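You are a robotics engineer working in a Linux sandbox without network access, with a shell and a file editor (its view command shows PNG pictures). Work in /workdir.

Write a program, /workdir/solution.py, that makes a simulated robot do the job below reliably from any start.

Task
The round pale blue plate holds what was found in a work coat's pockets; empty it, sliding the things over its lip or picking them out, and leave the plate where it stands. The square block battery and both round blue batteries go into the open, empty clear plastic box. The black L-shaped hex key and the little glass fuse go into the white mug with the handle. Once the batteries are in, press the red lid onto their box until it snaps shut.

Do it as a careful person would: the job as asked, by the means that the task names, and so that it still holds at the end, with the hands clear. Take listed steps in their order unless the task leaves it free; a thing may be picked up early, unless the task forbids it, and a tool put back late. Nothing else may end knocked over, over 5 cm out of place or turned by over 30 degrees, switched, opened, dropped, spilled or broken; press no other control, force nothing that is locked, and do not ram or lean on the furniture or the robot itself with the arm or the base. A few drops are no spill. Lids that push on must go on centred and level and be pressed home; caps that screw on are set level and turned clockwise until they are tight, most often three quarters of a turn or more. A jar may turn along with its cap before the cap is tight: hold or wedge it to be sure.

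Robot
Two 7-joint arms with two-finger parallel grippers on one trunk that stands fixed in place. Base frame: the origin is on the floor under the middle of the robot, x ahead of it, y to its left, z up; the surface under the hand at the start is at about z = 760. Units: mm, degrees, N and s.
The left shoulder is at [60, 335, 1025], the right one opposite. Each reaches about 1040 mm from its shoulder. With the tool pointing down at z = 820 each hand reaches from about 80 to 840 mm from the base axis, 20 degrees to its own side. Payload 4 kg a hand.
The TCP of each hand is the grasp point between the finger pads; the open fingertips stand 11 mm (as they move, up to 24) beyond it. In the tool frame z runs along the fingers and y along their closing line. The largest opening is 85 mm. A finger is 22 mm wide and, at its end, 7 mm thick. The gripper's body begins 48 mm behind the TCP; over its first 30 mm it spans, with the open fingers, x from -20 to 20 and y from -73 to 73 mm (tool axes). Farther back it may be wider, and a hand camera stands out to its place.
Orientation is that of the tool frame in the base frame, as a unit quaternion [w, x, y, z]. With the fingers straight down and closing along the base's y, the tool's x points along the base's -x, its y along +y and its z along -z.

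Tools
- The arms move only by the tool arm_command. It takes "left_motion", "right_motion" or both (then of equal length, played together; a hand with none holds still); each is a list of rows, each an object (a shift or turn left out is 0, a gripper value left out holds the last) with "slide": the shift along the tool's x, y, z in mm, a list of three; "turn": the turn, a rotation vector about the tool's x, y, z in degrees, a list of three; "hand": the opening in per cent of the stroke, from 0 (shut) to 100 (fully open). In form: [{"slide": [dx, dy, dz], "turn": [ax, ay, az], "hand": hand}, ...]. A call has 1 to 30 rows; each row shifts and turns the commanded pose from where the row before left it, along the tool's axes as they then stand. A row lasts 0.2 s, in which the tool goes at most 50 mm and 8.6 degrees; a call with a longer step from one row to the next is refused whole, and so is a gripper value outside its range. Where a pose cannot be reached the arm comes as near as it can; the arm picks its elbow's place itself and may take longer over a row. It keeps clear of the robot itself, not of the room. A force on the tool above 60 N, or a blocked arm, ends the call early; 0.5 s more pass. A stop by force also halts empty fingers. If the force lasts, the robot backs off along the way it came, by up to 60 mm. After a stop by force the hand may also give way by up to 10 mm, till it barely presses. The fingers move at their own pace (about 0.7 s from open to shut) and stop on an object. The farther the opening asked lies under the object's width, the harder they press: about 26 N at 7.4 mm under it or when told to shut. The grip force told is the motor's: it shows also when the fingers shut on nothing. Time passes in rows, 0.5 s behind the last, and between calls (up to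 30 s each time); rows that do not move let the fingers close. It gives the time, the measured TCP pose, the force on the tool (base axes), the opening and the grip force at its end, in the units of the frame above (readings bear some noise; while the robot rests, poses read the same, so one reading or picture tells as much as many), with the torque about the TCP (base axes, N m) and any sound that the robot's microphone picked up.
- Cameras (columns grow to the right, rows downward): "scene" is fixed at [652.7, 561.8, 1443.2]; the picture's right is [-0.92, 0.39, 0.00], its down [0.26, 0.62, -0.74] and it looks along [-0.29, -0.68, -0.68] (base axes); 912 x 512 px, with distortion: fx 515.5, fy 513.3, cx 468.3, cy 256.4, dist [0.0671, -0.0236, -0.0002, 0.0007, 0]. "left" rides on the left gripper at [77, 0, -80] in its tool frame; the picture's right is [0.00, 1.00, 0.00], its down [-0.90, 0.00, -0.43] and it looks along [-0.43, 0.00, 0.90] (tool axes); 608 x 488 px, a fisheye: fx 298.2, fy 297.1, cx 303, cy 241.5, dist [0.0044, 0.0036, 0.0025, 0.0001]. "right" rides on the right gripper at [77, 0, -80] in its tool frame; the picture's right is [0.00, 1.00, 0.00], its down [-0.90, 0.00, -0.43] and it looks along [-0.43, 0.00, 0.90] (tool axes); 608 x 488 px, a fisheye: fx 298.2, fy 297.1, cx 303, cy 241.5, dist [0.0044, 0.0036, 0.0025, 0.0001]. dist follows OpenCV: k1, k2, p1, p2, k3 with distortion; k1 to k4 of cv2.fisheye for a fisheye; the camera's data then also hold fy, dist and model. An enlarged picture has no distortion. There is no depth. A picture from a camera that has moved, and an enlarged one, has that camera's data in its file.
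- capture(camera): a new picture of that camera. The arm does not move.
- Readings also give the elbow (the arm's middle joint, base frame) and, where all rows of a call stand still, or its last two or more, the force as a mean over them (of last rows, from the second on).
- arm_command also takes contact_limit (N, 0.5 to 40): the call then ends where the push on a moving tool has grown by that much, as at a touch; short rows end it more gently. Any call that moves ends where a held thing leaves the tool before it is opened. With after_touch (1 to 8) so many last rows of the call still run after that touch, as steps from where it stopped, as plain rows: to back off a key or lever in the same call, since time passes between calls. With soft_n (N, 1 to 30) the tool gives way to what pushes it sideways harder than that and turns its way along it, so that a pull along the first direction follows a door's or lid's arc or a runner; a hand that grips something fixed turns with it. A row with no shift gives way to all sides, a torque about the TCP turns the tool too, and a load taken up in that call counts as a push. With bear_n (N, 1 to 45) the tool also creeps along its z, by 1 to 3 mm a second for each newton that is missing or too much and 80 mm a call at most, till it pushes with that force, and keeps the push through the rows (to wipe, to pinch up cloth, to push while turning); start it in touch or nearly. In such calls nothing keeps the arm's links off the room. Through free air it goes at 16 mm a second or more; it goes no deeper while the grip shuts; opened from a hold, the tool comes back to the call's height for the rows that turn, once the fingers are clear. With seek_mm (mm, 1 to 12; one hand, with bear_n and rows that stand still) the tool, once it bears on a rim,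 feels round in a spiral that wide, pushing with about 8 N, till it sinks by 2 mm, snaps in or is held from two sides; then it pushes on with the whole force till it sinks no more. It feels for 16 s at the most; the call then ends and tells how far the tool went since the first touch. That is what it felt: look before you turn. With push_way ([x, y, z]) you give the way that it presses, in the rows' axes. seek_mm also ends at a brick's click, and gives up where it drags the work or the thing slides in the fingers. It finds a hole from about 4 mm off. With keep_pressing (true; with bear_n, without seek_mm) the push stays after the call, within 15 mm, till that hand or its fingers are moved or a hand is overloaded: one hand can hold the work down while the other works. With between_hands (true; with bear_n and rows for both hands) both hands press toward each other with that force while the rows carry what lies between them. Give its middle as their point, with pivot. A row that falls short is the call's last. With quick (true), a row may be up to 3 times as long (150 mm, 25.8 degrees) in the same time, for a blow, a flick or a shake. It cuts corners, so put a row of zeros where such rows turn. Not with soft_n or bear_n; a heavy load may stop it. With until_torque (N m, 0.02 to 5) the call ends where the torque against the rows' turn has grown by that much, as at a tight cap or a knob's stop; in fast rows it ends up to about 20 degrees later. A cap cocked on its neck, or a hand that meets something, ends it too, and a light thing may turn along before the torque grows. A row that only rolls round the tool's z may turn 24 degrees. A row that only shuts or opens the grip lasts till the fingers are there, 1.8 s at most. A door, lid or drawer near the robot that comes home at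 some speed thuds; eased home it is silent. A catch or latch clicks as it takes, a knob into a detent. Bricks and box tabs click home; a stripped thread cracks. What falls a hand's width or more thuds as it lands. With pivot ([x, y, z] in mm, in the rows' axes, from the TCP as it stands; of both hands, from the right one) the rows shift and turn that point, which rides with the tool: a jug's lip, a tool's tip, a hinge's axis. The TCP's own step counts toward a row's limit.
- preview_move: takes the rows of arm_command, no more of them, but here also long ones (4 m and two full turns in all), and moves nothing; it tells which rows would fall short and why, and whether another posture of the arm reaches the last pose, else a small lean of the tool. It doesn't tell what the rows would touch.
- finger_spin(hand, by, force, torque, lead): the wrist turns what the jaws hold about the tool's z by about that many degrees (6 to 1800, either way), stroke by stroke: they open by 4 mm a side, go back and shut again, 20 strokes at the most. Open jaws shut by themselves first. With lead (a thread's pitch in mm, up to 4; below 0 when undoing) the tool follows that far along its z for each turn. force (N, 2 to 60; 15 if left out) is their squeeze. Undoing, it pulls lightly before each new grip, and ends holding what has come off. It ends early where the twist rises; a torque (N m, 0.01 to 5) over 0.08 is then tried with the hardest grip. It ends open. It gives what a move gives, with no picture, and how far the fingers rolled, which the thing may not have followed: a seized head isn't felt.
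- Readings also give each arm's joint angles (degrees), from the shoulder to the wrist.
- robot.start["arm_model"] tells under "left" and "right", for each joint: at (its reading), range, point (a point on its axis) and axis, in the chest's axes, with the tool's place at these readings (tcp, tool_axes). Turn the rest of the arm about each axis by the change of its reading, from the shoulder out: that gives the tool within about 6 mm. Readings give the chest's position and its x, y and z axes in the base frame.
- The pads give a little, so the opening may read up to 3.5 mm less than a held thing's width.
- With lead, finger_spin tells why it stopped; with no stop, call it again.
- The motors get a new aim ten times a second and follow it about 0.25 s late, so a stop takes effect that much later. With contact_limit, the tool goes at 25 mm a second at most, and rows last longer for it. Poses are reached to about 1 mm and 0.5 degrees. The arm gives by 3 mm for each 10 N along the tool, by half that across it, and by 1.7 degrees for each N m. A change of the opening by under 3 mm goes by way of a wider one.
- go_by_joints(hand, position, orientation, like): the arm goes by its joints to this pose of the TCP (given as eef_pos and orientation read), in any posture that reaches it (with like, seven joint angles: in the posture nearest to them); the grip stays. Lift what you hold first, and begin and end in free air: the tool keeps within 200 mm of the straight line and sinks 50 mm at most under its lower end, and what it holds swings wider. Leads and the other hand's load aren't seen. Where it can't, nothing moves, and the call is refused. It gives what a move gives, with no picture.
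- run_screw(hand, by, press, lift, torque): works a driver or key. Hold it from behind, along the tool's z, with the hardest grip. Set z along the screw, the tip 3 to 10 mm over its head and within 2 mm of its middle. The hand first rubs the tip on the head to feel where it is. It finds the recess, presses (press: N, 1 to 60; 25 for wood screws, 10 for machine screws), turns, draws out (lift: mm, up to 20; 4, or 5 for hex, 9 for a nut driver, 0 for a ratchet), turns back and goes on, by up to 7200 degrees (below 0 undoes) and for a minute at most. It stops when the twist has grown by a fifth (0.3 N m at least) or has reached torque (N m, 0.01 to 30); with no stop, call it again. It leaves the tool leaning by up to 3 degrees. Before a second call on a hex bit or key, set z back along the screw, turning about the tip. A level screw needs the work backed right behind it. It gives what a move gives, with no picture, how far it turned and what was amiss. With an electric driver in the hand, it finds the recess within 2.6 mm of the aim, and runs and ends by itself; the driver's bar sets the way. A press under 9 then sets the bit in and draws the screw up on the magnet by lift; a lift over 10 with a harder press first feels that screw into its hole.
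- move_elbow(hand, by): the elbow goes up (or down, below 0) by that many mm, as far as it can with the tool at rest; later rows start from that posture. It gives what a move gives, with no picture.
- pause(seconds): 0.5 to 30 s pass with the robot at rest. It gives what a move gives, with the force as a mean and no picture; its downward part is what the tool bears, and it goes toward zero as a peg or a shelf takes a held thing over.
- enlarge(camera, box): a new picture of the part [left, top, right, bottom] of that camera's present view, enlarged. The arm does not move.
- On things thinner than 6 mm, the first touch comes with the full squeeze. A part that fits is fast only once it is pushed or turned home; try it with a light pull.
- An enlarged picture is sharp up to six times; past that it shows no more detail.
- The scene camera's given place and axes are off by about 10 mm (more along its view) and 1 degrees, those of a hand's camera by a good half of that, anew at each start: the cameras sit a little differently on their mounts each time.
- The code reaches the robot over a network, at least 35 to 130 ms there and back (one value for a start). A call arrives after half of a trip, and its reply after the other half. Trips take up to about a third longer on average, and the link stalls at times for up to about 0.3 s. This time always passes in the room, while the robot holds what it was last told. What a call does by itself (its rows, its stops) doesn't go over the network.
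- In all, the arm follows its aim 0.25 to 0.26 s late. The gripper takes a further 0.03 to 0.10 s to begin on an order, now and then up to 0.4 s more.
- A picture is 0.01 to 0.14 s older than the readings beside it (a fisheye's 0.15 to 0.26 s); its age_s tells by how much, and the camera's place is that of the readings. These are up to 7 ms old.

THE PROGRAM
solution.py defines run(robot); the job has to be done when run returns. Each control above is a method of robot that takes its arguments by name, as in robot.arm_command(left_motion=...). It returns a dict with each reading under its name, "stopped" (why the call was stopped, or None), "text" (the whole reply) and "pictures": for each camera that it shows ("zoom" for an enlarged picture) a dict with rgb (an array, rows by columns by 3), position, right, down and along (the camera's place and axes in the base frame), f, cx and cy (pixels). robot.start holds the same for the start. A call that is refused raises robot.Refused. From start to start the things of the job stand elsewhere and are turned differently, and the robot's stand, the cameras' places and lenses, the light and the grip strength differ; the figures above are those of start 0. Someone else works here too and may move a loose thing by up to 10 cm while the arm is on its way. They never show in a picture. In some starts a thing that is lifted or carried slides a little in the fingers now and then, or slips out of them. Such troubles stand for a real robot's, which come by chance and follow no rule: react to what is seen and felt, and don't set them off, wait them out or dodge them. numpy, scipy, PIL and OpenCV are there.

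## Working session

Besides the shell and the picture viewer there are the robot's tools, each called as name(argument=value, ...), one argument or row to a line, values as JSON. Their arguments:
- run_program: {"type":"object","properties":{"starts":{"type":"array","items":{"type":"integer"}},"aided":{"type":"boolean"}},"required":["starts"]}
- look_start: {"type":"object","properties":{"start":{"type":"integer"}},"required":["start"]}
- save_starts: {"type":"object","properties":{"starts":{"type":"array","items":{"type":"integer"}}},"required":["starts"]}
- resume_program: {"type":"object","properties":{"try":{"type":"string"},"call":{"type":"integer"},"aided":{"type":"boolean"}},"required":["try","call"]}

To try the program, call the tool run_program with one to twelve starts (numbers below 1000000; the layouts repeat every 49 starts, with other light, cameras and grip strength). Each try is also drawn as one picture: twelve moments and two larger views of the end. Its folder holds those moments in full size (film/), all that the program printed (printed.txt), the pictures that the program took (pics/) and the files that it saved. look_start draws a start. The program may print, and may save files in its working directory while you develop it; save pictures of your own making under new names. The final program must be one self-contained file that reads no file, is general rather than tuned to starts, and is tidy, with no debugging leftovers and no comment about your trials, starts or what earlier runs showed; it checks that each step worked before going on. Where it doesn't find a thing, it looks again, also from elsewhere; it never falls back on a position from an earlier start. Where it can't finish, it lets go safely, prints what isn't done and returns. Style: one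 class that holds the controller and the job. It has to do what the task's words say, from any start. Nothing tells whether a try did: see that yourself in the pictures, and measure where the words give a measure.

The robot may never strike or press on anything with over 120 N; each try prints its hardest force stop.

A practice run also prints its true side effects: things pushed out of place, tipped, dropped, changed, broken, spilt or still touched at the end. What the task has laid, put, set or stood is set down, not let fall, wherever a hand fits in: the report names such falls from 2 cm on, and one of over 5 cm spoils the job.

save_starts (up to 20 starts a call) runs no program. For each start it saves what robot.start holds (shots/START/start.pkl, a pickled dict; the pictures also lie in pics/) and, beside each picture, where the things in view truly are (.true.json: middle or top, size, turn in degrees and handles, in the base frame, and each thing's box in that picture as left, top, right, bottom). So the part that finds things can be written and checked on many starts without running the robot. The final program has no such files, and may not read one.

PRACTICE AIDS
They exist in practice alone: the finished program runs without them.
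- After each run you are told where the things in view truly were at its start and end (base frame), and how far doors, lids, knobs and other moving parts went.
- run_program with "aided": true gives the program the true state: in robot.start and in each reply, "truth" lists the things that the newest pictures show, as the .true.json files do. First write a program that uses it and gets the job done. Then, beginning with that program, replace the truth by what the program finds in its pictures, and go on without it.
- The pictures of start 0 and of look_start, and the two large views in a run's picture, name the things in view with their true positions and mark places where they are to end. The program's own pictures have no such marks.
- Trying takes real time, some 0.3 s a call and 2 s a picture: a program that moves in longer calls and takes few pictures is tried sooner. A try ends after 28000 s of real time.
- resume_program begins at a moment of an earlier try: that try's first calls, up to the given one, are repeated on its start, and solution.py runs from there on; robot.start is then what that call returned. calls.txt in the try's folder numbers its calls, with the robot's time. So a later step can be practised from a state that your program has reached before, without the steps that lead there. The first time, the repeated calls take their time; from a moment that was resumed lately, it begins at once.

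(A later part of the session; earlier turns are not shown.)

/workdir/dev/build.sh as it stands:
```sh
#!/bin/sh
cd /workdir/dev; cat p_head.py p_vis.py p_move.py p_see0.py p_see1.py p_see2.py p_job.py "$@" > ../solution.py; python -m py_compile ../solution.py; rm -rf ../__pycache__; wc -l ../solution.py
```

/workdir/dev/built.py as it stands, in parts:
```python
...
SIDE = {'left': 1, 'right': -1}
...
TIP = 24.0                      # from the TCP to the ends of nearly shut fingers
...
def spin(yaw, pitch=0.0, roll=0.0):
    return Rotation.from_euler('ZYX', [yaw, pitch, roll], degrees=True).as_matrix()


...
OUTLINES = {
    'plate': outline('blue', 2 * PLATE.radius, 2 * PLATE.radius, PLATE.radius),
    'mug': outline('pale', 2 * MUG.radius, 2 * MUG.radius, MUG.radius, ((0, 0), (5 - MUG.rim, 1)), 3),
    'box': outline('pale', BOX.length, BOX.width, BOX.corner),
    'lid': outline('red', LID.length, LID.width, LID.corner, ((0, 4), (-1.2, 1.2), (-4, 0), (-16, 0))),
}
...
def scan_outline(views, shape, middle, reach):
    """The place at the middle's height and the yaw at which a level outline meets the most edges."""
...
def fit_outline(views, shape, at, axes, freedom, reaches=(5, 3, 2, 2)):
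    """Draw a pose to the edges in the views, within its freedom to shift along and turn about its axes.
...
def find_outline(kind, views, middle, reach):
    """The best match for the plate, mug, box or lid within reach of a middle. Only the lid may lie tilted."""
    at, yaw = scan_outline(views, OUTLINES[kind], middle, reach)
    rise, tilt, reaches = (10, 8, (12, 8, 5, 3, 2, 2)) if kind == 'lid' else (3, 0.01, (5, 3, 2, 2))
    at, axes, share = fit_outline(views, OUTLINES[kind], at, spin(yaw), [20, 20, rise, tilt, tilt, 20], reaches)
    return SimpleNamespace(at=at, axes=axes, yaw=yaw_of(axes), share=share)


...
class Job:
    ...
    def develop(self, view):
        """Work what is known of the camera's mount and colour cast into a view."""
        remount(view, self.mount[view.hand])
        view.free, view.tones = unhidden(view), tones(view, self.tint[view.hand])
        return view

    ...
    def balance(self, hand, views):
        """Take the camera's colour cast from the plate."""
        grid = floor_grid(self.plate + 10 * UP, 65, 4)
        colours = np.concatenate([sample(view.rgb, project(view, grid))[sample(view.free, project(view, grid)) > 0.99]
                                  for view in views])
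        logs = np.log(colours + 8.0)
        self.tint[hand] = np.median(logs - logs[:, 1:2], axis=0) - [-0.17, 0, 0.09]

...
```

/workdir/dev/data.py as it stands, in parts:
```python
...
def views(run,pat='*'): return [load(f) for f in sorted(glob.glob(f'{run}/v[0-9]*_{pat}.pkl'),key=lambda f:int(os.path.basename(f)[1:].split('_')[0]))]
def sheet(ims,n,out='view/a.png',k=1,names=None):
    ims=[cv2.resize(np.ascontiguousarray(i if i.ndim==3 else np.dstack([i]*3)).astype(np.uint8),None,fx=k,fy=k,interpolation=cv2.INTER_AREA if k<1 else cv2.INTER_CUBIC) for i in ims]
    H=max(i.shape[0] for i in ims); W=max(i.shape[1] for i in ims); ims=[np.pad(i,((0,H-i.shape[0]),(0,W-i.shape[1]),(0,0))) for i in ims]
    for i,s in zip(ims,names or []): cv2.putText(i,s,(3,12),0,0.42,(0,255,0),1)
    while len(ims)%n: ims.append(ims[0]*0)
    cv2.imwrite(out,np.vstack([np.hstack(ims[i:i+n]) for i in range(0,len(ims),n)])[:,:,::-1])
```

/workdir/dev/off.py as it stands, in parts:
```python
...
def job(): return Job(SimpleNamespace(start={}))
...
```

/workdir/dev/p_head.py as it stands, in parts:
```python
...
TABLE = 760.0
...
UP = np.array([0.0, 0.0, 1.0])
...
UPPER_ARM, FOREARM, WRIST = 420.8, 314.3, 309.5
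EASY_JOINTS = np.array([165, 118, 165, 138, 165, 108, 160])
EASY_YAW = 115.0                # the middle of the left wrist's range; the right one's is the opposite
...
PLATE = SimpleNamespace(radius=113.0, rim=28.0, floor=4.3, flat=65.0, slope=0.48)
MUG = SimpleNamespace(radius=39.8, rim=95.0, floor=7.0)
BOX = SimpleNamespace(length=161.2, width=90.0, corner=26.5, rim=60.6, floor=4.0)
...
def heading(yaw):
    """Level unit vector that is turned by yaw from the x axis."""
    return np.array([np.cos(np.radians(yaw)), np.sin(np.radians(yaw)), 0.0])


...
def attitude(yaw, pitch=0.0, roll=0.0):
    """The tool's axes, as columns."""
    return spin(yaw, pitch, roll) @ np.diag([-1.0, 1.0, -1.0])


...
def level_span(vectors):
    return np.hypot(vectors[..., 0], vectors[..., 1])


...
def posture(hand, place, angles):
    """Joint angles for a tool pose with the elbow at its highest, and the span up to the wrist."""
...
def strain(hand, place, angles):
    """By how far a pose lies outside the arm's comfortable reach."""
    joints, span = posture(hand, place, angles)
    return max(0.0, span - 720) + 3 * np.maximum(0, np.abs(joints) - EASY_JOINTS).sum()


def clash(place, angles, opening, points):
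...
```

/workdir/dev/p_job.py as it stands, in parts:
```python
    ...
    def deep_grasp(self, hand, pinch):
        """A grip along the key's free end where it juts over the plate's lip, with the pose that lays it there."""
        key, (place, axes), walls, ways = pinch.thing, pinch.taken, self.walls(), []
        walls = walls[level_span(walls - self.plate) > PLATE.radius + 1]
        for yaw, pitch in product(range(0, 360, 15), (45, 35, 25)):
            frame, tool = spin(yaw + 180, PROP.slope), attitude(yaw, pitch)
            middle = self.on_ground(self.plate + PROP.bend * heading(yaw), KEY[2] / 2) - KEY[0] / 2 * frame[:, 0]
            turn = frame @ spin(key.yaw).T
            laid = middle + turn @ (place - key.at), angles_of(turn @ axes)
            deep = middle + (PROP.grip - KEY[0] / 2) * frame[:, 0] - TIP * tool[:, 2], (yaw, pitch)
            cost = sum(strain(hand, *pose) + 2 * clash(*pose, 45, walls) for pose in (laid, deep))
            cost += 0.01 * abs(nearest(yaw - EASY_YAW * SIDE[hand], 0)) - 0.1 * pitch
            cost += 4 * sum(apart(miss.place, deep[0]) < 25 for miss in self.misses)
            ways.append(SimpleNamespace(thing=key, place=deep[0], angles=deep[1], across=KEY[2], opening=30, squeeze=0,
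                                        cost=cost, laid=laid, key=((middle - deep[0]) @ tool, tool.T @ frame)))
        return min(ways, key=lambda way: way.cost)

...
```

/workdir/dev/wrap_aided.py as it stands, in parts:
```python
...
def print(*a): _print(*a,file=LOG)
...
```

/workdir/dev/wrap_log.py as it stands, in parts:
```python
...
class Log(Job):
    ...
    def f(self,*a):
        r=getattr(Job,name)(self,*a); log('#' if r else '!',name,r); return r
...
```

```bash
cd /workdir/dev; python - <<'E'
s=open('p_job.py').read()
s=s.replace("for yaw, pitch in product(range(0, 360, 15), (45, 35, 25)):","for yaw, pitch in product(SIDE[hand] * np.arange(75, 181, 15), (35, 25, 15)):")
open('p_job.py','w').write(s)
E
python k2.py | awk '{$2="";$3=""; print}' | sed 's/np.int64//g' | cut -c1-130; ./build.sh wrap_log.py
```

```text
0   [ -93.7 -228.5] [180.5 20. ] ((-75), 35) [-75. -2. 0.] cost -3.1 (-110, -18.0) 0.0 0.01s
1   [-101.1 -222.7] [180.5 20. ] ((-75), 35) [-75. -2. 0.] cost -3.1 (-110, -18.0) 0.0 0.01s
2   [ 41.3 -321.8] [180.5 20. ] ((-90), 35) [-90. -2. 0.] cost -3.2 (-110, -18.0) 0.0 0.01s
3   [ -86.6 -287.8] [180.5 20. ] ((-75), 35) [-75. -2. 0.] cost -3.1 (-110, -18.0) 0.0 0.01s
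4   [ -91.7 -358. ] [180.5 20. ] ((-120), 35) [-120. -2. 0.] cost -3.5 (-110, -18.0) 0.0 0.01s
5   [ 5.4 -280.5] [180.5 20. ] ((-75), 35) [-75. -2. 0.] cost -3.1 (-110, -18.0) 0.0 0.01s
6   [ -0.3 -265.3] [180.5 20. ] ((-75), 35) [-75. -2. 0.] cost -3.1 (-110, -18.0) 0.0 0.01s
7   [ -0.5 -275.3] [180.5 20. ] ((-75), 35) [-75. -2. 0.] cost -3.1 (-110, -18.0) 0.0 0.01s
8   [ 30.9 -213. ] [180.5 20. ] ((-90), 15) [-90. -2. 0.] cost -1.2 (-110, -38.0) 0.0 0.01s
9   [ 29.9 -230.9] [180.5 20. ] ((-180), 35) [180. -2. 0.] cost -2.9 (-110, -18.0) 0.0 0.01s
10   [ -40.5 -236.4] [180.5 20. ] ((-180), 35) [180. -2. 0.] cost -2.9 (-110, -18.0) 0.0 0.01s
11   [ -19.2 -356. ] [180.5 20. ] ((-75), 35) [-75. -2. 0.] cost -3.1 (-110, -18.0) 0.0 0.01s
12   [ -83.1 -317.5] [180.5 20. ] ((-120), 35) [-120. -2. 0.] cost -3.5 (-110, -18.0) 0.0 0.01s
13   [ 35.5 -255.4] [180.5 20. ] ((-75), 35) [-75. -2. 0.] cost -3.1 (-110, -18.0) 0.0 0.01s
14   [ -99.8 -254.4] [180.5 20. ] ((-75), 35) [-75. -2. 0.] cost -3.1 (-135, -18.0) 0.0 0.01s
15   [ -99.6 -231.6] [180.5 20. ] ((-75), 35) [-75. -2. 0.] cost -3.1 (-110, -18.0) 0.0 0.01s
16   [ -29.1 -314.7] [180.5 20. ] ((-75), 35) [-75. -2. 0.] cost -3.1 (-110, -18.0) 0.0 0.01s
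17   [ 23.3 -201. ] [180.5 20. ] ((-180), 35) [180. -2. 0.] cost -2.9 (-110, -18.0) 0.0 0.01s
18   [ -74.2 -283. ] [180.5 20. ] ((-75), 35) [-75. -2. 0.] cost -3.1 (-110, -18.0) 0.0 0.01s
19   [ -23. -340.8] [180.5 20. ] ((-75), 35) [-75. -2. 0.] cost -3.1 (-110, -18.0) 0.0 0.01s
20   [ 39.4 -288.8] [180.5 20. ] ((-75), 35) [-75. -2. 0.] cost -3.1 (-110, -18.0) 0.0 0.01s
21   [ 2. -262.6] [180.5 20. ] ((-90), 35) [-90. -2. 0.] cost -3.2 (-110, -18.0) 0.0 0.01s
22   [ -44.6 -221.4] [180.5 20. ] ((-165), 35) [-165. -2. 0.] cost -3.0 (-110, -18.0) 0.0 0.01s
23   [ 30. -217.] [180.5 20. ] ((-180), 35) [180. -2. 0.] cost -2.9 (-110, -18.0) 0.0 0.01s
24   [ -34. -197.2] [180.5 20. ] ((-180), 35) [180. -2. 0.] cost -2.9 (-110, -18.0) 0.0 0.01s
25   [ -88.4 -304.4] [180.5 20. ] ((-120), 35) [-120. -2. 0.] cost -3.5 (-110, -18.0) 0.0 0.01s
26   [ -74.8 -322.2] [180.5 20. ] ((-75), 35) [-75. -2. 0.] cost -3.1 (-110, -18.0) 0.0 0.01s
27   [ 48. -258.3] [180.5 20. ] ((-90), 35) [-90. -2. 0.] cost -3.2 (-110, -18.0) 0.0 0.01s
28   [ -86.7 -302.2] [180.5 20. ] ((-90), 35) [-90. -2. 0.] cost -3.2 (-110, -18.0) 0.0 0.01s
29   [ -43.2 -304.2] [180.5 20. ] ((-120), 35) [-120. -2. 0.] cost -3.5 (-110, -18.0) 0.0 0.01s
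30   [ 18.6 -259.4] [180.5 20. ] ((-75), 35) [-75. -2. 0.] cost -3.1 (-110, -18.0) 0.0 0.01s
31   [ 0.1 -301. ] [180.5 20. ] ((-90), 35) [-90. -2. 0.] cost -3.2 (-110, -18.0) 0.0 0.01s
32   [ 32.1 -222.5] [180.5 20. ] ((-180), 35) [180. -2. 0.] cost -2.9 (-110, -18.0) 0.0 0.01s
33   [ -85.2 -201.4] [180.5 20. ] ((-75), 35) [-75. -2. 0.] cost -3.1 (-110, -18.0) 0.0 0.01s
34   [ 12.6 -232.2] [180.5 20. ] ((-180), 35) [180. -2. 0.] cost -2.9 (-110, -18.0) 0.0 0.01s
35   [ -46. -179.3] [180.5 20. ] ((-180), 35) [180. -2. 0.] cost -2.9 (-110, -18.0) 0.0 0.01s
36   [-102.7 -243. ] [180.5 20. ] ((-75), 35) [-75. -2. 0.] cost -3.1 (-110, -18.0) 0.0 0.01s
37   [ -15.5 -306.6] [180.5 20. ] ((-75), 35) [-75. -2. 0.] cost -3.1 (-110, -18.0) 0.0 0.01s
38   [ -20.7 -311.2] [180.5 20. ] ((-75), 35) [-75. -2. 0.] cost -3.1 (-110, -18.0) 0.0 0.01s
1336 ../solution.py
```

View /workdir/runs/038_start2020/film/08_254s.png

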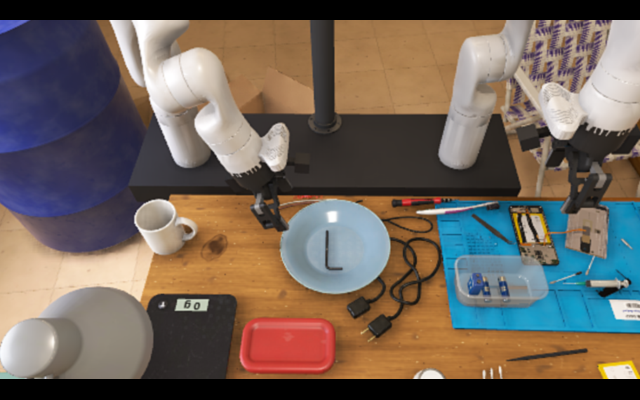

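```bash
cd /workdir/dev; python - <<'E'
s=open('p_head.py').read()
s=s.replace("""    joints, span = posture(hand, place, angles)
    return max(0.0, span - 720) + 3 * np.maximum(0, np.abs(joints) - EASY_JOINTS).sum()
""","""    joints, span = posture(hand, place, angles)
    near_mast = max(0.0, MAST - level_span(place - WRIST * attitude(*angles)[:, 2]))
    return max(0.0, span - 720) + near_mast + 3 * np.maximum(0, np.abs(joints) - EASY_JOINTS).sum()
""")
s=s.replace("EASY_JOINTS =","MAST = 150.0                    # how far the wrist stays from the mast between the arms\nEASY_JOINTS =")
open('p_head.py','w').write(s)
E
python k2.py | awk '{$2="";$3=""; print}' | sed 's/np.int64//g' | cut -c1-130 | grep -v ", 35)"; ./build.sh wrap_log.py
```

```text
8   [ 30.9 -213. ] [180.5 20. ] ((-90), 15) [-90. -2. 0.] cost -1.2 (-110, -38.0) 0.0 0.02s
9   [ 29.9 -230.9] [180.5 20. ] ((-90), 25) [-90. -2. 0.] cost -2.2 (-110, -28.0) 0.0 0.01s
10   [ -40.5 -236.4] [180.5 20. ] ((-90), 25) [-90. -2. 0.] cost -2.2 (-110, -28.0) 0.0 0.02s
17   [ 23.3 -201. ] [180.5 20. ] ((-165), 15) [-165. -2. 0.] cost -1.0 (-110, -38.0) 0.0 0.01s
22   [ -44.6 -221.4] [180.5 20. ] ((-105), 25) [-105. -2. 0.] cost -2.4 (-110, -28.0) 0.0 0.01s
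23   [ 30. -217.] [180.5 20. ] ((-90), 15) [-90. -2. 0.] cost -1.2 (-110, -38.0) 0.0 0.01s
24   [ -34. -197.2] [180.5 20. ] ((-165), 15) [-165. -2. 0.] cost -1.0 (-110, -38.0) 0.0 0.01s
32   [ 32.1 -222.5] [180.5 20. ] ((-90), 25) [-90. -2. 0.] cost -2.2 (-110, -28.0) 0.0 0.01s
34   [ 12.6 -232.2] [180.5 20. ] ((-90), 25) [-90. -2. 0.] cost -2.2 (-110, -28.0) 0.0 0.01s
35   [ -46. -179.3] [180.5 20. ] ((-150), 15) [-150. -2. 0.] cost -1.1 (-110, -38.0) 0.0 0.01s
1338 ../solution.py
```

```bash
cd /workdir/dev; python - <<'E'
s=open('p_job.py').read()
s=s.replace("""        key, (place, axes), walls, ways = pinch.thing, pinch.taken, self.walls(), []
        walls = walls[level_span(walls - self.plate) > PLATE.radius + 1]
""","""        key, (place, axes), ways = pinch.thing, pinch.taken, []
        handle = [self.mug.at + MUG.handle * heading(turn) - 10 * UP for turn in range(0, 360, 10)]
        walls = np.vstack([self.walls(), handle])
        walls = walls[walls[:, 2] > TABLE + PLATE.rim + 1]
""")
open('p_job.py','w').write(s)
s=open('p_head.py').read()
s=s.replace("MUG = SimpleNamespace(radius=39.8, rim=95.0, floor=7.0)","MUG = SimpleNamespace(radius=39.8, rim=95.0, floor=7.0, handle=70.0)")
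open('p_head.py','w').write(s)
E
python k2.py | awk '{print}' | sed 's/np.int64//g' | cut -c1-130 | grep -v ", 35)"; ./build.sh wrap_log.py
```

```text
6 [347. -18.] [  -0.3 -265.3] [180.5  20. ] ((-90), 25) [-90.  -2.   0.] cost -2.2 (-110, -28.0) 0.0 0.01s
8 [347. -68.] [  30.9 -213. ] [180.5  20. ] ((-180), 15) [180.  -2.   0.] cost -0.8 (-110, -38.0) 0.0 0.01s
9 [347. -18.] [  29.9 -230.9] [180.5  20. ] ((-90), 15) [-90.  -2.   0.] cost -1.2 (-110, -38.0) 0.0 0.01s
10 [347. -18.] [ -40.5 -236.4] [180.5  20. ] ((-90), 15) [-90.  -2.   0.] cost -1.2 (-110, -38.0) 0.0 0.01s
13 [347. -18.] [  35.5 -255.4] [180.5  20. ] ((-90), 25) [-90.  -2.   0.] cost -2.2 (-110, -28.0) 0.0 0.01s
17 [347. -18.] [  23.3 -201. ] [180.5  20. ] ((-165), 15) [-165.   -2.    0.] cost -1.0 (-110, -38.0) 0.0 0.01s
21 [397. -18.] [   2.  -262.6] [180.5  20. ] ((-105), 25) [-105.   -2.    0.] cost -2.4 (-110, -28.0) 0.0 0.01s
22 [397.  32.] [ -44.6 -221.4] [180.5  20. ] ((-165), 25) [-165.   -2.    0.] cost -1.5 (-110, -28.0) 0.0 0.01s
23 [347. -18.] [  30. -217.] [180.5  20. ] ((-165), 15) [-165.   -2.    0.] cost -1.0 (-110, -38.0) 0.0 0.01s
24 [347. -18.] [ -34.  -197.2] [180.5  20. ] ((-165), 15) [-165.   -2.    0.] cost -1.0 (-110, -38.0) 0.0 0.01s
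27 [397. -68.] [  48.  -258.3] [180.5  20. ] ((-90), 25) [-90.  -2.   0.] cost -2.2 (-110, -28.0) 0.0 0.01s
30 [347. -18.] [  18.6 -259.4] [180.5  20. ] ((-90), 25) [-90.  -2.   0.] cost -2.2 (-110, -28.0) 0.0 0.01s
32 [347. -18.] [  32.1 -222.5] [180.5  20. ] ((-165), 15) [-165.   -2.    0.] cost -1.0 (-110, -38.0) 0.0 0.01s
33 [347. -18.] [ -85.2 -201.4] [180.5  20. ] ((-75), 15) [-75.  -2.   0.] cost -1.1 (-110, -38.0) 0.0 0.01s
34 [347. -18.] [  12.6 -232.2] [180.5  20. ] ((-90), 15) [-90.  -2.   0.] cost -1.2 (-110, -38.0) 0.0 0.01s
35 [397. -18.] [ -46.  -179.3] [180.5  20. ] ((-165), 15) [-165.   -2.    0.] cost -1.0 (-110, -38.0) 0.0 0.01s
1340 ../solution.py
```

```bash
cd /workdir/dev; python - <<'E'
s=open('p_job.py').read()
s=s.replace("frame[:, 0] - TIP * tool[:, 2], (yaw, pitch)","frame[:, 0] - tool @ [5, 0, TIP], (yaw, pitch)")
open('p_job.py','w').write(s)
E
python k2.py | tail -3; ./build.sh wrap_log.py
```

```text
36 [347. -18.] [-102.7 -243. ] [180.5  20. ] (np.int64(-75), 35) [-75.  -2.   0.] cost -3.1 (-110, -18.0) 0.0 0.01s
37 [347. -18.] [ -15.5 -306.6] [180.5  20. ] (np.int64(-75), 35) [-75.  -2.   0.] cost -3.1 (-110, -18.0) 0.0 0.01s
38 [347. -68.] [ -20.7 -311.2] [180.5  20. ] (np.int64(-75), 35) [-75.  -2.   0.] cost -3.1 (-110, -18.0) 0.0 0.01s
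1340 ../solution.py
```

run_program(
  starts=[2020,4,24,8],
  aided=true,
)

```text
start 2020: the program ran to its end; ended at 1158 s after 752 calls; force stops 0; side effects: none; picture: runs/040_start2020/film.png
truly, at the start (base frame, mm): block battery middle [379.0, -3.0, 788.0], turned -90.0 degrees; food box middle [440.0, 340.0, 797.0], turned -90.0 degrees; aa battery middle [328.0, 56.0, 771.0], turned -94.0 degrees; aa battery middle [297.0, 18.0, 772.0], turned -88.0 degrees; glass fuse middle [389.0, 67.0, 767.0], turned -90.0 degrees; mug middle [329.0, -307.0, 807.0], turned 86.0 degrees; hex key middle [351.0, 30.0, 767.0], turned 0.0 degrees; plate middle [347.0, 32.0, 774.0], turned -90.0 degrees; brown wire middle [229.0, -31.0, 762.0]; lid middle [560.0, -50.0, 778.0], turned -90.0 degrees; extension lead coupler middle [482.0, 79.0, 768.0], turned -57.0 degrees; white wire middle [222.0, -38.0, 762.0]; red wire tangle middle [209.0, -32.0, 762.0], turned -89.0 degrees; extension lead plug middle [523.0, 111.0, 768.0], turned -51.0 degrees; black extension lead middle [401.0, 172.0, 765.0]; thin black cable middle [273.0, 150.0, 763.0]
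truly, at the end (base frame, mm): food box middle [440.0, 340.0, 796.0], turned -90.0 degrees; glass fuse middle [326.0, -329.0, 770.0], turned -59.0 degrees; mug middle [329.0, -307.0, 807.0], turned 86.0 degrees; hex key middle [344.0, -2.0, 770.0], turned 110.0 degrees; lid middle [440.0, 340.0, 826.0], turned -90.0 degrees; flex bracket middle [336.0, 438.0, 770.0], turned -90.0 degrees; kitchen scale tare button middle [484.0, -295.0, 779.0], slid to -0.0 (shut 0.0, open 2.0); battery bracket middle [338.0, 471.0, 770.0], turned -90.0 degrees; screen flex cable middle [293.0, 428.0, 770.0], turned -90.0 degrees; opened phone middle [307.0, 447.0, 767.0], turned -90.0 degrees; used cotton swab middle [409.0, 487.0, 765.0], turned -69.0 degrees; tweezer leaf middle [290.0, 361.0, 767.0], turned to 3.2 degrees (shut 3.0, open 0.0); silicone repair mat middle [368.0, 478.0, 763.0], turned -90.0 degrees; bent tweezers middle [295.0, 369.0, 763.0], turned 41.0 degrees; board flex cable middle [293.0, 449.0, 770.0], turned -90.0 degrees; phone battery middle [295.0, 447.0, 768.0], turned -90.0 degrees
truly, parts that move: kitchen scale tare button slides from 0 (shut) to 2 (open) mm: -0 at the start, -0 to -0 on the way, -0 at the end; tweezer leaf turns from 3 (shut) to 0 (open) degrees: 3.2 at the start, 3.2 to 3.2 on the way, 3.2 at the end; screwdriver swivel cap turns from 0 (shut) to 360 (open) degrees: 0 at the start, 0 to 0 on the way, 0 at the end
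Not done: the hex key into the mug

start 4: the program ran to its end; ended at 1345 s after 879 calls; force stops 0; side effects: none; picture: runs/040_start4/film.png
truly, at the start (base frame, mm): block battery middle [529.0, -3.0, 788.0], turned -90.0 degrees; food box middle [590.0, 340.0, 797.0], turned -90.0 degrees; aa battery middle [478.0, 56.0, 771.0], turned -94.0 degrees; aa battery middle [447.0, 18.0, 772.0], turned -88.0 degrees; glass fuse middle [539.0, 67.0, 767.0], turned -90.0 degrees; mug middle [405.0, -309.0, 807.0], turned 91.0 degrees; hex key middle [501.0, 30.0, 767.0], turned 0.0 degrees; cross bit middle [374.0, 292.0, 775.0], turned 10.0 degrees; precision screwdriver middle [377.0, 234.0, 772.0], turned 10.0 degrees; old toothbrush middle [398.0, 301.0, 771.0], turned -79.0 degrees; screwdriver swivel cap middle [380.0, 167.0, 769.0], turned to 0.0 degrees (shut 0.0, open 360.0); plate middle [497.0, 32.0, 774.0], turned -90.0 degrees; thin black cable middle [423.0, 150.0, 763.0]; tweezer leaf middle [440.0, 361.0, 767.0], turned to 3.2 degrees (shut 3.0, open 0.0); brown wire middle [379.0, -31.0, 762.0]; white wire middle [372.0, -38.0, 762.0]
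truly, at the end (base frame, mm): food box middle [590.0, 339.0, 796.0], turned -90.0 degrees; glass fuse middle [402.0, -328.0, 770.0], turned 103.0 degrees; mug middle [405.0, -309.0, 807.0], turned 91.0 degrees; hex key middle [468.0, 8.0, 772.0], turned 62.0 degrees; charging port plate middle [397.0, 432.0, 769.0], turned -90.0 degrees; tweezer leaf middle [440.0, 361.0, 767.0], turned to 3.2 degrees (shut 3.0, open 0.0); screen flex cable middle [444.0, 428.0, 770.0], turned -90.0 degrees; old toothbrush middle [398.0, 301.0, 771.0], turned -79.0 degrees; bent tweezers middle [445.0, 369.0, 763.0], turned 41.0 degrees; cross bit middle [374.0, 292.0, 775.0], turned 10.0 degrees; speaker module middle [394.0, 447.0, 767.0], turned -90.0 degrees; board flex cable middle [443.0, 449.0, 770.0], turned -90.0 degrees; phone battery middle [445.0, 447.0, 768.0], turned -90.0 degrees; lid middle [590.0, 339.0, 826.0], turned -90.0 degrees; flex bracket middle [486.0, 438.0, 770.0], turned -90.0 degrees; opened phone middle [457.0, 447.0, 767.0], turned -90.0 degrees
truly, parts that move: screwdriver swivel cap turns from 0 (shut) to 360 (open) degrees: 0 at the start, 0 to 0 on the way, 0 at the end; tweezer leaf turns from 3 (shut) to 0 (open) degrees: 3.2 at the start, 3.2 to 3.2 on the way, 3.2 at the end; kitchen scale tare button slides from 0 (shut) to 2 (open) mm: -0 at the start, -0 to -0 on the way, -0 at the end
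Not done: the hex key into the mug

start 24: the program ran to its end; ended at 395 s after 263 calls; force stops 0; side effects: none; picture: runs/040_start24/film.png
truly, at the start (base frame, mm): block battery middle [379.0, -53.0, 788.0], turned -90.0 degrees; food box middle [440.0, 290.0, 797.0], turned -90.0 degrees; aa battery middle [328.0, 6.0, 771.0], turned -94.0 degrees; aa battery middle [297.0, -32.0, 772.0], turned -88.0 degrees; glass fuse middle [389.0, 17.0, 767.0], turned -90.0 degrees; mug middle [323.0, -229.0, 807.0], turned -54.0 degrees; hex key middle [351.0, -20.0, 767.0], turned 0.0 degrees; black extension lead middle [401.0, 122.0, 765.0]; plate middle [347.0, -18.0, 774.0], turned -90.0 degrees; extension lead plug middle [523.0, 61.0, 768.0], turned -51.0 degrees; old toothbrush middle [248.0, 251.0, 771.0], turned -79.0 degrees; tweezer leaf middle [290.0, 311.0, 767.0], turned to 3.2 degrees (shut 3.0, open 0.0); bent tweezers middle [295.0, 319.0, 763.0], turned 41.0 degrees; extension lead coupler middle [482.0, 29.0, 768.0], turned -57.0 degrees; precision screwdriver middle [227.0, 184.0, 772.0], turned 10.0 degrees; thin black cable middle [273.0, 100.0, 763.0]
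truly, at the end (base frame, mm): food box middle [440.0, 290.0, 796.0], turned -90.0 degrees; aa battery middle [443.0, 310.0, 777.0], turned 0.0 degrees; aa battery middle [444.0, 265.0, 777.0], turned 0.0 degrees; glass fuse middle [303.0, -220.0, 770.0], turned -64.0 degrees; mug middle [323.0, -229.0, 807.0], turned -54.0 degrees; hex key middle [306.0, -223.0, 812.0], turned 79.0 degrees; lid middle [440.0, 290.0, 826.0], turned -90.0 degrees; kitchen scale tare button middle [484.0, -345.0, 779.0], slid to -0.0 (shut 0.0, open 2.0); flex bracket middle [336.0, 388.0, 770.0], turned -90.0 degrees; used cotton swab middle [409.0, 437.0, 765.0], turned -69.0 degrees; silicone repair mat middle [368.0, 428.0, 763.0], turned -90.0 degrees; opened phone middle [307.0, 397.0, 767.0], turned -90.0 degrees; sensor ribbon middle [311.0, 453.0, 775.0]; screen flex cable middle [294.0, 378.0, 770.0], turned -90.0 degrees; board flex cable middle [293.0, 399.0, 770.0], turned -90.0 degrees; syringe middle [423.0, 477.0, 771.0], turned -4.0 degrees
truly, parts that move: tweezer leaf turns from 3 (shut) to 0 (open) degrees: 3.2 at the start, 3.2 to 3.2 on the way, 3.2 at the end; kitchen scale tare button slides from 0 (shut) to 2 (open) mm: -0 at the start, -0 to -0 on the way, -0 at the end; screwdriver swivel cap turns from 0 (shut) to 360 (open) degrees: 0 at the start, 0 to 0 on the way, 0 at the end; syringe plunger slides from 0 (shut) to 42 (open) mm: -0 at the start, -0 to -0 on the way, -0 at the end
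Done.

start 8: the program ran to its end; ended at 444 s after 302 calls; force stops 0; side effects: none; picture: runs/040_start8/film.png
truly, at the start (base frame, mm): block battery middle [378.0, -103.0, 788.0], turned -90.0 degrees; food box middle [440.0, 240.0, 797.0], turned -90.0 degrees; aa battery middle [328.0, -44.0, 771.0], turned -94.0 degrees; aa battery middle [297.0, -82.0, 772.0], turned -88.0 degrees; glass fuse middle [389.0, -33.0, 767.0], turned -90.0 degrees; mug middle [367.0, -268.0, 807.0], turned 130.0 degrees; hex key middle [351.0, -70.0, 767.0], turned 0.0 degrees; lid middle [560.0, -150.0, 778.0], turned -90.0 degrees; black extension lead middle [401.0, 72.0, 765.0]; plate middle [347.0, -68.0, 774.0], turned -90.0 degrees; extension lead coupler middle [482.0, -21.0, 768.0], turned -57.0 degrees; extension lead plug middle [523.0, 11.0, 768.0], turned -51.0 degrees; alcohol dispenser middle [640.0, 90.0, 801.0], turned -90.0 degrees; brown wire middle [229.0, -131.0, 762.0]; kitchen scale tare button middle [484.0, -395.0, 779.0], slid to -0.0 (shut 0.0, open 2.0); thin black cable middle [273.0, 50.0, 763.0]
truly, at the end (base frame, mm): food box middle [440.0, 240.0, 796.0], turned -90.0 degrees; glass fuse middle [388.0, -293.0, 770.0], turned -116.0 degrees; mug middle [367.0, -268.0, 807.0], turned 130.0 degrees; hex key middle [367.0, -289.0, 810.0], turned 61.0 degrees; lid middle [440.0, 240.0, 826.0], turned -90.0 degrees; kitchen scale tare button middle [484.0, -395.0, 779.0], slid to -0.0 (shut 0.0, open 2.0); used cotton swab middle [409.0, 387.0, 765.0], turned -69.0 degrees; syringe middle [423.0, 427.0, 771.0], turned -4.0 degrees; battery bracket middle [339.0, 371.0, 770.0], turned -90.0 degrees; syringe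 plunger middle [424.0, 461.0, 774.0], slid to -0.0 (shut 0.0, open 42.0); silicone repair mat middle [368.0, 378.0, 763.0], turned -90.0 degrees; sensor ribbon middle [311.0, 403.0, 775.0]; flex bracket middle [336.0, 338.0, 770.0], turned -90.0 degrees; used cotton swab middle [370.0, 448.0, 765.0], turned 147.0 degrees; opened phone middle [307.0, 347.0, 767.0], turned -90.0 degrees; antenna cover middle [420.0, 466.0, 767.0], turned 118.0 degrees
truly, parts that move: kitchen scale tare button slides from 0 (shut) to 2 (open) mm: -0 at the start, -0 to -0 on the way, -0 at the end; tweezer leaf turns from 3 (shut) to 0 (open) degrees: 3.2 at the start, 3.2 to 3.2 on the way, 3.2 at the end; screwdriver swivel cap turns from 0 (shut) to 360 (open) degrees: 0 at the start, 0 to 0 on the way, 0 at the end; syringe plunger slides from 0 (shut) to 42 (open) mm: -0 at the start, -0 to -0 on the way, -0 at the end
Done.
```

```bash
cd /workdir/runs; grep -h "key in hand\|regrip\|propped\|put_key" 040_start2020/log.txt | grep "^[#!]" | cut -c1-220 | head -16; echo; grep -h "key in hand" 040_start{4,24,8}/log.txt | cut -c1-200 | uniq | awk 'NR%4==1' ; echo; awk '/# locate key/{k=1} k{print} /arrived key/{exit}' 040_start8/log.txt | cut -c1-190
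```

```text
# propped {'name': 'hex key', 'centre': [356.0, -61.0, 784.0], 'size': [95.0, 36.0, 5.0], 'yaw': 106.0, 'tilt': 22, 'foot_top_z': [763.0, 804.0], 'handles': [[373.0, -65.0, 787.0]]} [347.3  31.6 760. ]
# regrip_key True
! put_key_in_mug False
! put_key_in_mug False
! put_key_in_mug False
! put_key_in_mug False
# propped {'name': 'hex key', 'centre': [359.0, -64.0, 784.0], 'size': [95.0, 36.0, 5.0], 'yaw': 105.0, 'tilt': 23, 'foot_top_z': [763.0, 805.0], 'handles': [[375.0, -69.0, 788.0]]} [347.9  31.6 760. ]
# regrip_key True
! put_key_in_mug False
! put_key_in_mug False
! put_key_in_mug False
! put_key_in_mug False
! lost key [364.9 -17.4 915.4] 0.0 ['carry', 'regrip_key']
! regrip_key False
! put_key_in_mug False
# propped {'name': 'hex key', 'centre': [357.0, -63.0, 784.0], 'size': [95.0, 36.0, 5.0], 'yaw': 109.0, 'tilt': 22, 'foot_top_z': [763.0, 805.0], 'handles': [[374.0, -67.0, 787.0]]} [348.   31.4 760. ]

# key in hand [-6.  0. -3.] 0.60 914.0 1002.0 75 [905.0, 998.0]

# locate key 40 2 [ 1.1 -8.4  6.8] (95.0, 36.0, 5.0) 5 score 0.68 cost 0.2 clash -0.0 pitch 20 err [-3.1 -0.2] 0.1 tilt 0 z [764.0, 769.0]
  305.4 r pick<f                     [390.3 -89.2 914.9] [-90  20   0] w 85.2 g 0.0 Fz 0.9 
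  306.8 r grip<pick                  [390.7 -89.1 914.7] [-90  20   0] w 14.3 g 0.1 Fz -0.6 
  316.0 r swing<pick                 [294.6 -81.6 914.8] [-175   20    0] w 14.3 g 0.0 Fz 0.8 
  317.2 r pick<f                     [293.7 -83.9 851.7] [-175   20    0] w 14.3 g 0.1 Fz -1.2 
# again 42_pick_r [0.2 0.1 0. ] -0.2 score 0.70 err [-2.9 -0.1] -0.0 tilt 0 z [764.0, 769.0]
  321.3 r settle<pick                [315.8 -78.5 800.8] [-175   20    0] w 14.3 g 0.0 Fz -0.7 
  322.1 r settle<pick                [317.  -78.2 799.2] [-175   20    0] w 14.3 g 0.1 Fz 1.0 
  322.9 r settle<pick                [316.4 -79.5 799.3] [-175   20    0] w 14.3 g 0.2 Fz 0.8 
  325.5 r lower<pick                 [316.4 -80.2 791.1] [-175   20    0] w 14.3 g 0.0 Fz 0.9 the force on the tool changed by as much as w
  326.4 r grip<take                  [316.  -79.4 791.1] [-175   20    0] w 5.6 g 30.6 Fz 0.4 
  327.8 r take<take                  [316.9 -78.7 810.3] [-175   20    0] w 5.6 g 30.7 Fz -0.3 
# pick True
# deep [-130.7    0.    56. ] (np.int64(-180), 15) [-179.7   -1.8    0.3] cost -0.8
  329.2 r carry<regrip_key           [314.8 -79.6 914.7] [-175   20    0] w 5.6 g 30.8 Fz 0.2 
  331.6 r swing<carry                [229.8 -68.1 915. ] [-180   -2    0] w 5.6 g 31.2 Fz -0.5 
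  332.8 r carry<regrip_key           [229.8 -67.5 849.2] [-180   -2    0] w 5.6 g 30.7 Fz 0.0 
  333.7 r settle<regrip_key          [229.8 -69.3 838.8] [180  -2   0] w 5.6 g 30.9 Fz -0.1 
  339.0 r lower<regrip_key           [230.5 -69.1 818.6] [-180   -2    0] w 5.6 g 30.9 Fz 1.1 the force on the tool changed by as much as w
  340.0 r grip<let_go                [230.5 -69.2 818.5] [-180   -2    0] w 14.6 g 0.1 Fz -0.8 
  341.1 r regrip_key<f               [229.6 -69.4 843.6] [-180   -2    0] w 14.6 g 0.2 Fz 0.2 
  342.3 r regrip_key<f               [229.9 -69.2 915.9] [-180   -2    0] w 14.6 g 0.1 Fz 0.1 
  343.3 r grip<regrip_key            [230.2 -68.9 916. ] [-180   -2    0] w 30.1 g 0.2 Fz 0.0 
  346.0 r swing<regrip_key           [203.3 -67.6 915. ] [-180   15    0] w 30.1 g 0.0 Fz -0.1 
  346.9 r regrip_key<f               [203.7 -69.2 865.3] [-180   15    0] w 30.1 g 0.1 Fz 1.0 
  349.7 r settle<regrip_key          [216.5 -67.3 815.2] [180  15   0] w 30.1 g 0.0 Fz -0.3 
# propped {'name': 'hex key', 'centre': [255.0, -54.0, 784.0], 'size': [95.0, 36.0, 5.0], 'yaw': 0.0, 'tilt': 22, 'foot_top_z': [764.0, 804.0], 'handles': [[246.0, -70.0, 787.0]]} [347.2 -68
  352.1 r grip<take                  [216.7 -67.2 815.5] [180  15   0] w 6.1 g 31.1 Fz 0.3 
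  353.4 r take<take                  [217.3 -66.6 835.5] [180  15   0] w 6.1 g 30.9 Fz 0.4 
# regrip_key True
  355.2 r carry<aim_at_mug           [216.4 -70.9 999.9] [180  15   0] w 5.5 g 31.2 Fz -0.8 
  361.8 r swing<carry                [ 378.5 -282.8  999.8] [-110  -38    0] w 5.5 g 30.9 Fz 0.0 
# update 44_aim_at_mug_r mug True [ 378.4 -284.1  853.5] 0.0 tilt 0.0 share 0.91 moved 1.4 err [-2.6  1.6] 0.0 tilt 0 z [760.0, 855.0]
# key in hand [ 0. 10.  3.] 0.83 905.0 996.0 76 [903.0, 998.0]
  364.0 r settle<put_key_in_mug      [ 386.9 -287.2  970.5] [-110  -38    0] w 5.5 g 31.0 Fz -0.6 
  368.2 r put_key_in_mug<f           [ 386.  -287.2  881. ] [-110  -38    0] w 5.5 g 30.8 Fz -0.8 
  371.2 r lower<put_key_in_mug       [ 386.6 -286.2  862.7] [-110  -38    0] w 5.5 g 30.8 Fz 0.2 the force on the tool changed by as much as w
  372.2 r lower<put_key_in_mug       [ 386.6 -286.2  862.6] [-110  -38    0] w 5.5 g 30.7 Fz 0.1 the force on the tool changed by as much as w
  373.0 r put_key_in_mug<f           [ 386.7 -286.1  863.7] [-110  -38    0] w 5.5 g 30.5 Fz 0.1 
  374.4 r grip<let_go                [ 386.8 -286.1  863.7] [-110  -38    0] w 12.0 g 0.1 Fz 0.5 
  376.3 r put_key_in_mug<f           [ 386.9 -287.1  994.4] [-110  -38    0] w 12.0 g 0.1 Fz -0.5 
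# put_key_in_mug True
  377.7 r grip<look_down             [ 387.  -287.2  994.7] [-110  -38    0] w 85.4 g 0.1 Fz 0.8 
  382.3 r swing<look_down            [ 362.7 -326.5  921.6] [-110   20    0] w 85.4 g 0.0 Fz 0.0 
# update 45_arrived_r mug True [ 378.6 -282.6  855. ] 0.0 tilt 0.0 share 0.98 moved 1.5 err [-1.7  0.5] 0.0 tilt 0 z [760.0, 855.0]
# arrived key True {'box': 1676, 'mug': np.int64(440)}
```

```bash
cd /workdir/dev; cat > k1.py <<'E'
from off import *
ims=[];names=[]
for r in ['040_start2020','040_start4','040_start24']:
    V=views('/workdir/runs/'+r,'take*')[:1]+views('/workdir/runs/'+r,'aim_at_mug*')[1:2]
    for v in V: ims.append(v.rgb); names.append(r+' '+v.tag)
sheet(ims[0::2]+ims[1::2],3,'/workdir/view/a.png',names=names,k=0.85)
E
python k1.py
```

```text
(no output)
```

View /workdir/view/a.png

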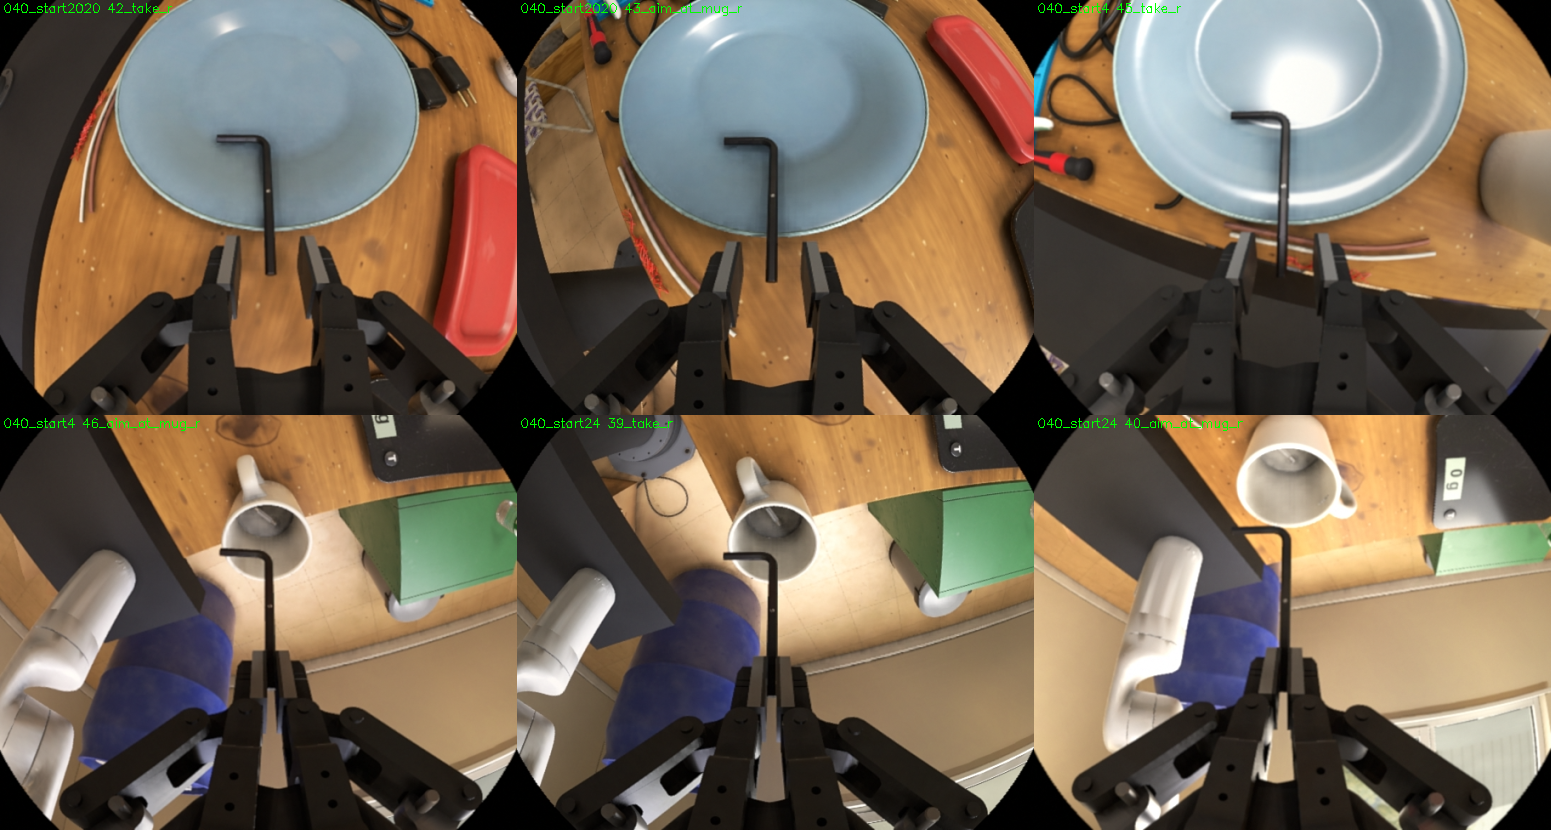

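```bash
cd /workdir/runs; grep -h "update.*mug" 040_start2020/log.txt 040_start4/log.txt | cut -c1-150 | sed -n '1,6p;40,46p'; grep -h "update.*aim_at" 040_start24/log.txt | cut -c1-150;  cd ../dev; cat > k3.py <<'E'
from off import *
for r in ['040_start2020','040_start4','040_start24','040_start8']:
    V=views('/workdir/runs/'+r,'aim_at_mug*')[:3]; J=job()
    A=views('/workdir/runs/'+r,'survey*'); J.plate=V[0].state['plate']; J.mount['right']=V[0].mount
    J.balance('right',[J.develop(v) for v in A if v.hand=='right'])
    for v in V:
        J.develop(v); m=v.state['mug']['at']
        a,_=scan_outline([v],OUTLINES['mug'],m,130); f=find_outline('mug',[v],m,130); g=fit_outline([v],OUTLINES['mug'],m,spin(0),[20,20,3,.01,.01,20])
        print(r,v.tag,'scan',a-m,'find',f.at-m,'%.2f'%f.share,'fit',g[0]-m,'%.2f'%g[2])
E
python k3.py; grep -B3 -A3 "lost key" ../runs/040_start{2020,4}/log.txt | cut -c1-200 | head -40
```

```text
# update 37_aim_at_mug_r mug True [ 327.6 -325.8  855.3] -0.0 tilt 0.0 share 1.00 moved 0.6 err [-1.9  0.1] -0.0 tilt 0 z [760.0, 855.0]
# update 38_arrived_r mug True [ 327.5 -325.8  854.8] 0.0 tilt 0.0 share 1.00 moved 0.1 err [-1.8  0.2] -0.0 tilt 0 z [760.0, 855.0]
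! update 43_aim_at_mug_r mug False [ 327.7 -325.9  854.7] 0.0 tilt 0.0 share 0.98 moved 0.3 err [-1.9 -0. ] -0.0 tilt 0 z [760.0, 855.0]
! update 46_aim_at_mug_r mug False [ 327.7 -325.8  854.3] 0.0 tilt 0.0 share 0.97 moved 0.1 err [-1.8 -0.1] -0.0 tilt 0 z [760.0, 855.0]
! update 49_aim_at_mug_r mug False [ 327.7 -326.1  855. ] 0.0 tilt 0.0 share 0.96 moved 0.3 err [-2.1 -0. ] -0.0 tilt 0 z [760.0, 855.0]
! update 52_aim_at_mug_r mug False [ 327.9 -325.9  854.7] -0.0 tilt 0.0 share 0.97 moved 0.3 err [-1.9 -0.2] -0.0 tilt 0 z [760.0, 855.0]
! update 72_aim_at_mug_r mug False [ 404.9 -327.7  855.3] -0.0 tilt 0.0 share 0.95 moved 0.3 err [-1.7  0.4] 0.0 tilt 0 z [760.0, 855.0]
# update 75_arrived_r mug True [ 404.4 -327.6  854.4] -0.0 tilt 0.0 share 1.00 moved 0.5 err [-1.6  0.9] 0.0 tilt 0 z [760.0, 855.0]
! update 80_aim_at_mug_r mug False [ 404.7 -327.7  855.1] -0.0 tilt 0.0 share 0.94 moved 0.3 err [-1.7  0.6] 0.0 tilt 0 z [760.0, 855.0]
! update 83_aim_at_mug_r mug False [ 404.6 -327.8  854.7] -0.0 tilt 0.0 share 0.94 moved 0.1 err [-1.7  0.7] 0.0 tilt 0 z [760.0, 855.0]
! update 86_aim_at_mug_r mug False [ 404.4 -327.6  854.3] 0.0 tilt 0.0 share 0.95 moved 0.3 err [-1.6  0.9] 0.0 tilt 0 z [760.0, 855.0]
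! update 89_aim_at_mug_r mug False [ 404.5 -327.7  854.7] -0.0 tilt 0.0 share 0.93 moved 0.2 err [-1.7  0.8] 0.0 tilt 0 z [760.0, 855.0]
# update 92_arrived_r mug True [ 404.5 -327.5  854.3] 0.0 tilt 0.0 share 0.98 moved 0.2 err [-1.5  0.8] 0.0 tilt 0 z [760.0, 855.0]
# update 34_aim_at_mug_r mug True [ 312.6 -214.6  856. ] 0.0 tilt 0.0 share 0.99 moved 0.2 err [-0.8  0. ] 0.0 tilt 0 z [760.0, 855.0]
# update 40_aim_at_mug_r mug True [ 312.2 -215.2  854.1] -0.0 tilt 0.0 share 0.92 moved 1.0 err [-0.6 -0.6] 0.0 tilt 0 z [760.0, 855.0]
040_start2020 37_aim_at_mug_r scan [ 0. -2.  0.] find [-0.  -0.6 -0.3] 1.00 fit [-0.  -0.6 -0.3] 1.00
040_start2020 43_aim_at_mug_r scan [ 40. -28.   0.] find [ 42.7 -28.3   0.4] 0.14 fit [-0.  -1.  -1.3] 0.87
040_start2020 46_aim_at_mug_r scan [ 40. -26.   0.] find [ 40.3 -27.    0.3] 0.10 fit [-0.4 -0.6  0. ] 0.63
040_start4 40_aim_at_mug_r scan [ 0. -2.  0.] find [ 0.2  0.2 -0.4] 1.00 fit [ 0.2  0.2 -0.4] 1.00
040_start4 46_aim_at_mug_r scan [ 60. -24.   0.] find [ 61.  -26.2  -0.4] 0.18 fit [-1.  -0.4 -0.4] 0.80
040_start4 49_aim_at_mug_r scan [ 60. -22.   0.] find [ 61.  -25.3  -0.6] 0.18 fit [-1.1 -0.3 -0.9] 0.58
040_start24 34_aim_at_mug_r scan [0. 0. 0.] find [0.2 0.1 1.5] 0.99 fit [0.2 0.1 1.5] 0.99
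040_start24 40_aim_at_mug_r scan [2. 0. 0.] find [-0.1 -1.  -1.6] 0.92 fit [-0.1 -1.  -1.6] 0.92
040_start8 38_aim_at_mug_r scan [0. 0. 0.] find [-0.3 -0.   0.8] 0.99 fit [-0.3 -0.   0.8] 0.99
040_start8 44_aim_at_mug_r scan [2. 0. 0.] find [-0.2 -1.3 -1.9] 0.91 fit [-0.2 -1.3 -1.9] 0.91
../runs/040_start2020/log.txt-  595.0 r grip<take                  [368.1 -22.9 790.5] [-69  20   0] w 6.0 g 19.9 Fz 0.7 
../runs/040_start2020/log.txt-  596.3 r take<take                  [368.4 -22.1 810.5] [-69  20   0] w 6.0 g 0.1 Fz 0.7 
../runs/040_start2020/log.txt-  597.5 r grip<holds                 [368.2 -22.2 810. ] [-69  20   0] w 0.2 g 18.1 Fz 0.5 the held thing left the tool; the commanded p
../runs/040_start2020/log.txt:! lost key [368.2 -22.2 810. ] 0.2 ['take', 'take']
../runs/040_start2020/log.txt-  598.5 r grip<let_go                [368.2 -22.2 810. ] [-69  20   0] w 14.7 g 0.1 Fz 0.8 
../runs/040_start2020/log.txt-  599.9 r give_up<take               [368.9 -22.6 870.1] [-69  20   0] w 14.7 g 0.1 Fz -0.8 
../runs/040_start2020/log.txt-! pick False
--
../runs/040_start2020/log.txt-# deep [  35.6 -132.9   50.9] (np.int64(-75), 35) [-74.9  -1.8  -0.2] cost -3.1
../runs/040_start2020/log.txt-  631.7 r carry<regrip_key           [364.8 -17.4 915.2] [-68  20   0] w 0.0 g 16.2 Fz 0.2 
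../runs/040_start2020/log.txt-  632.5 r swing<carry                [364.9 -17.4 915.4] [-68  20   0] w 0.0 g 16.1 Fz 0.2 the held thing left the tool; the commanded p
../runs/040_start2020/log.txt:! lost key [364.9 -17.4 915.4] 0.0 ['carry', 'regrip_key']
../runs/040_start2020/log.txt-! regrip_key False
../runs/040_start2020/log.txt-! put_key_in_mug False
../runs/040_start2020/log.txt-  634.1 r grip<look_down             [364.9 -17.5 915.3] [-68  20   0] w 85.2 g 0.0 Fz -0.2 
```

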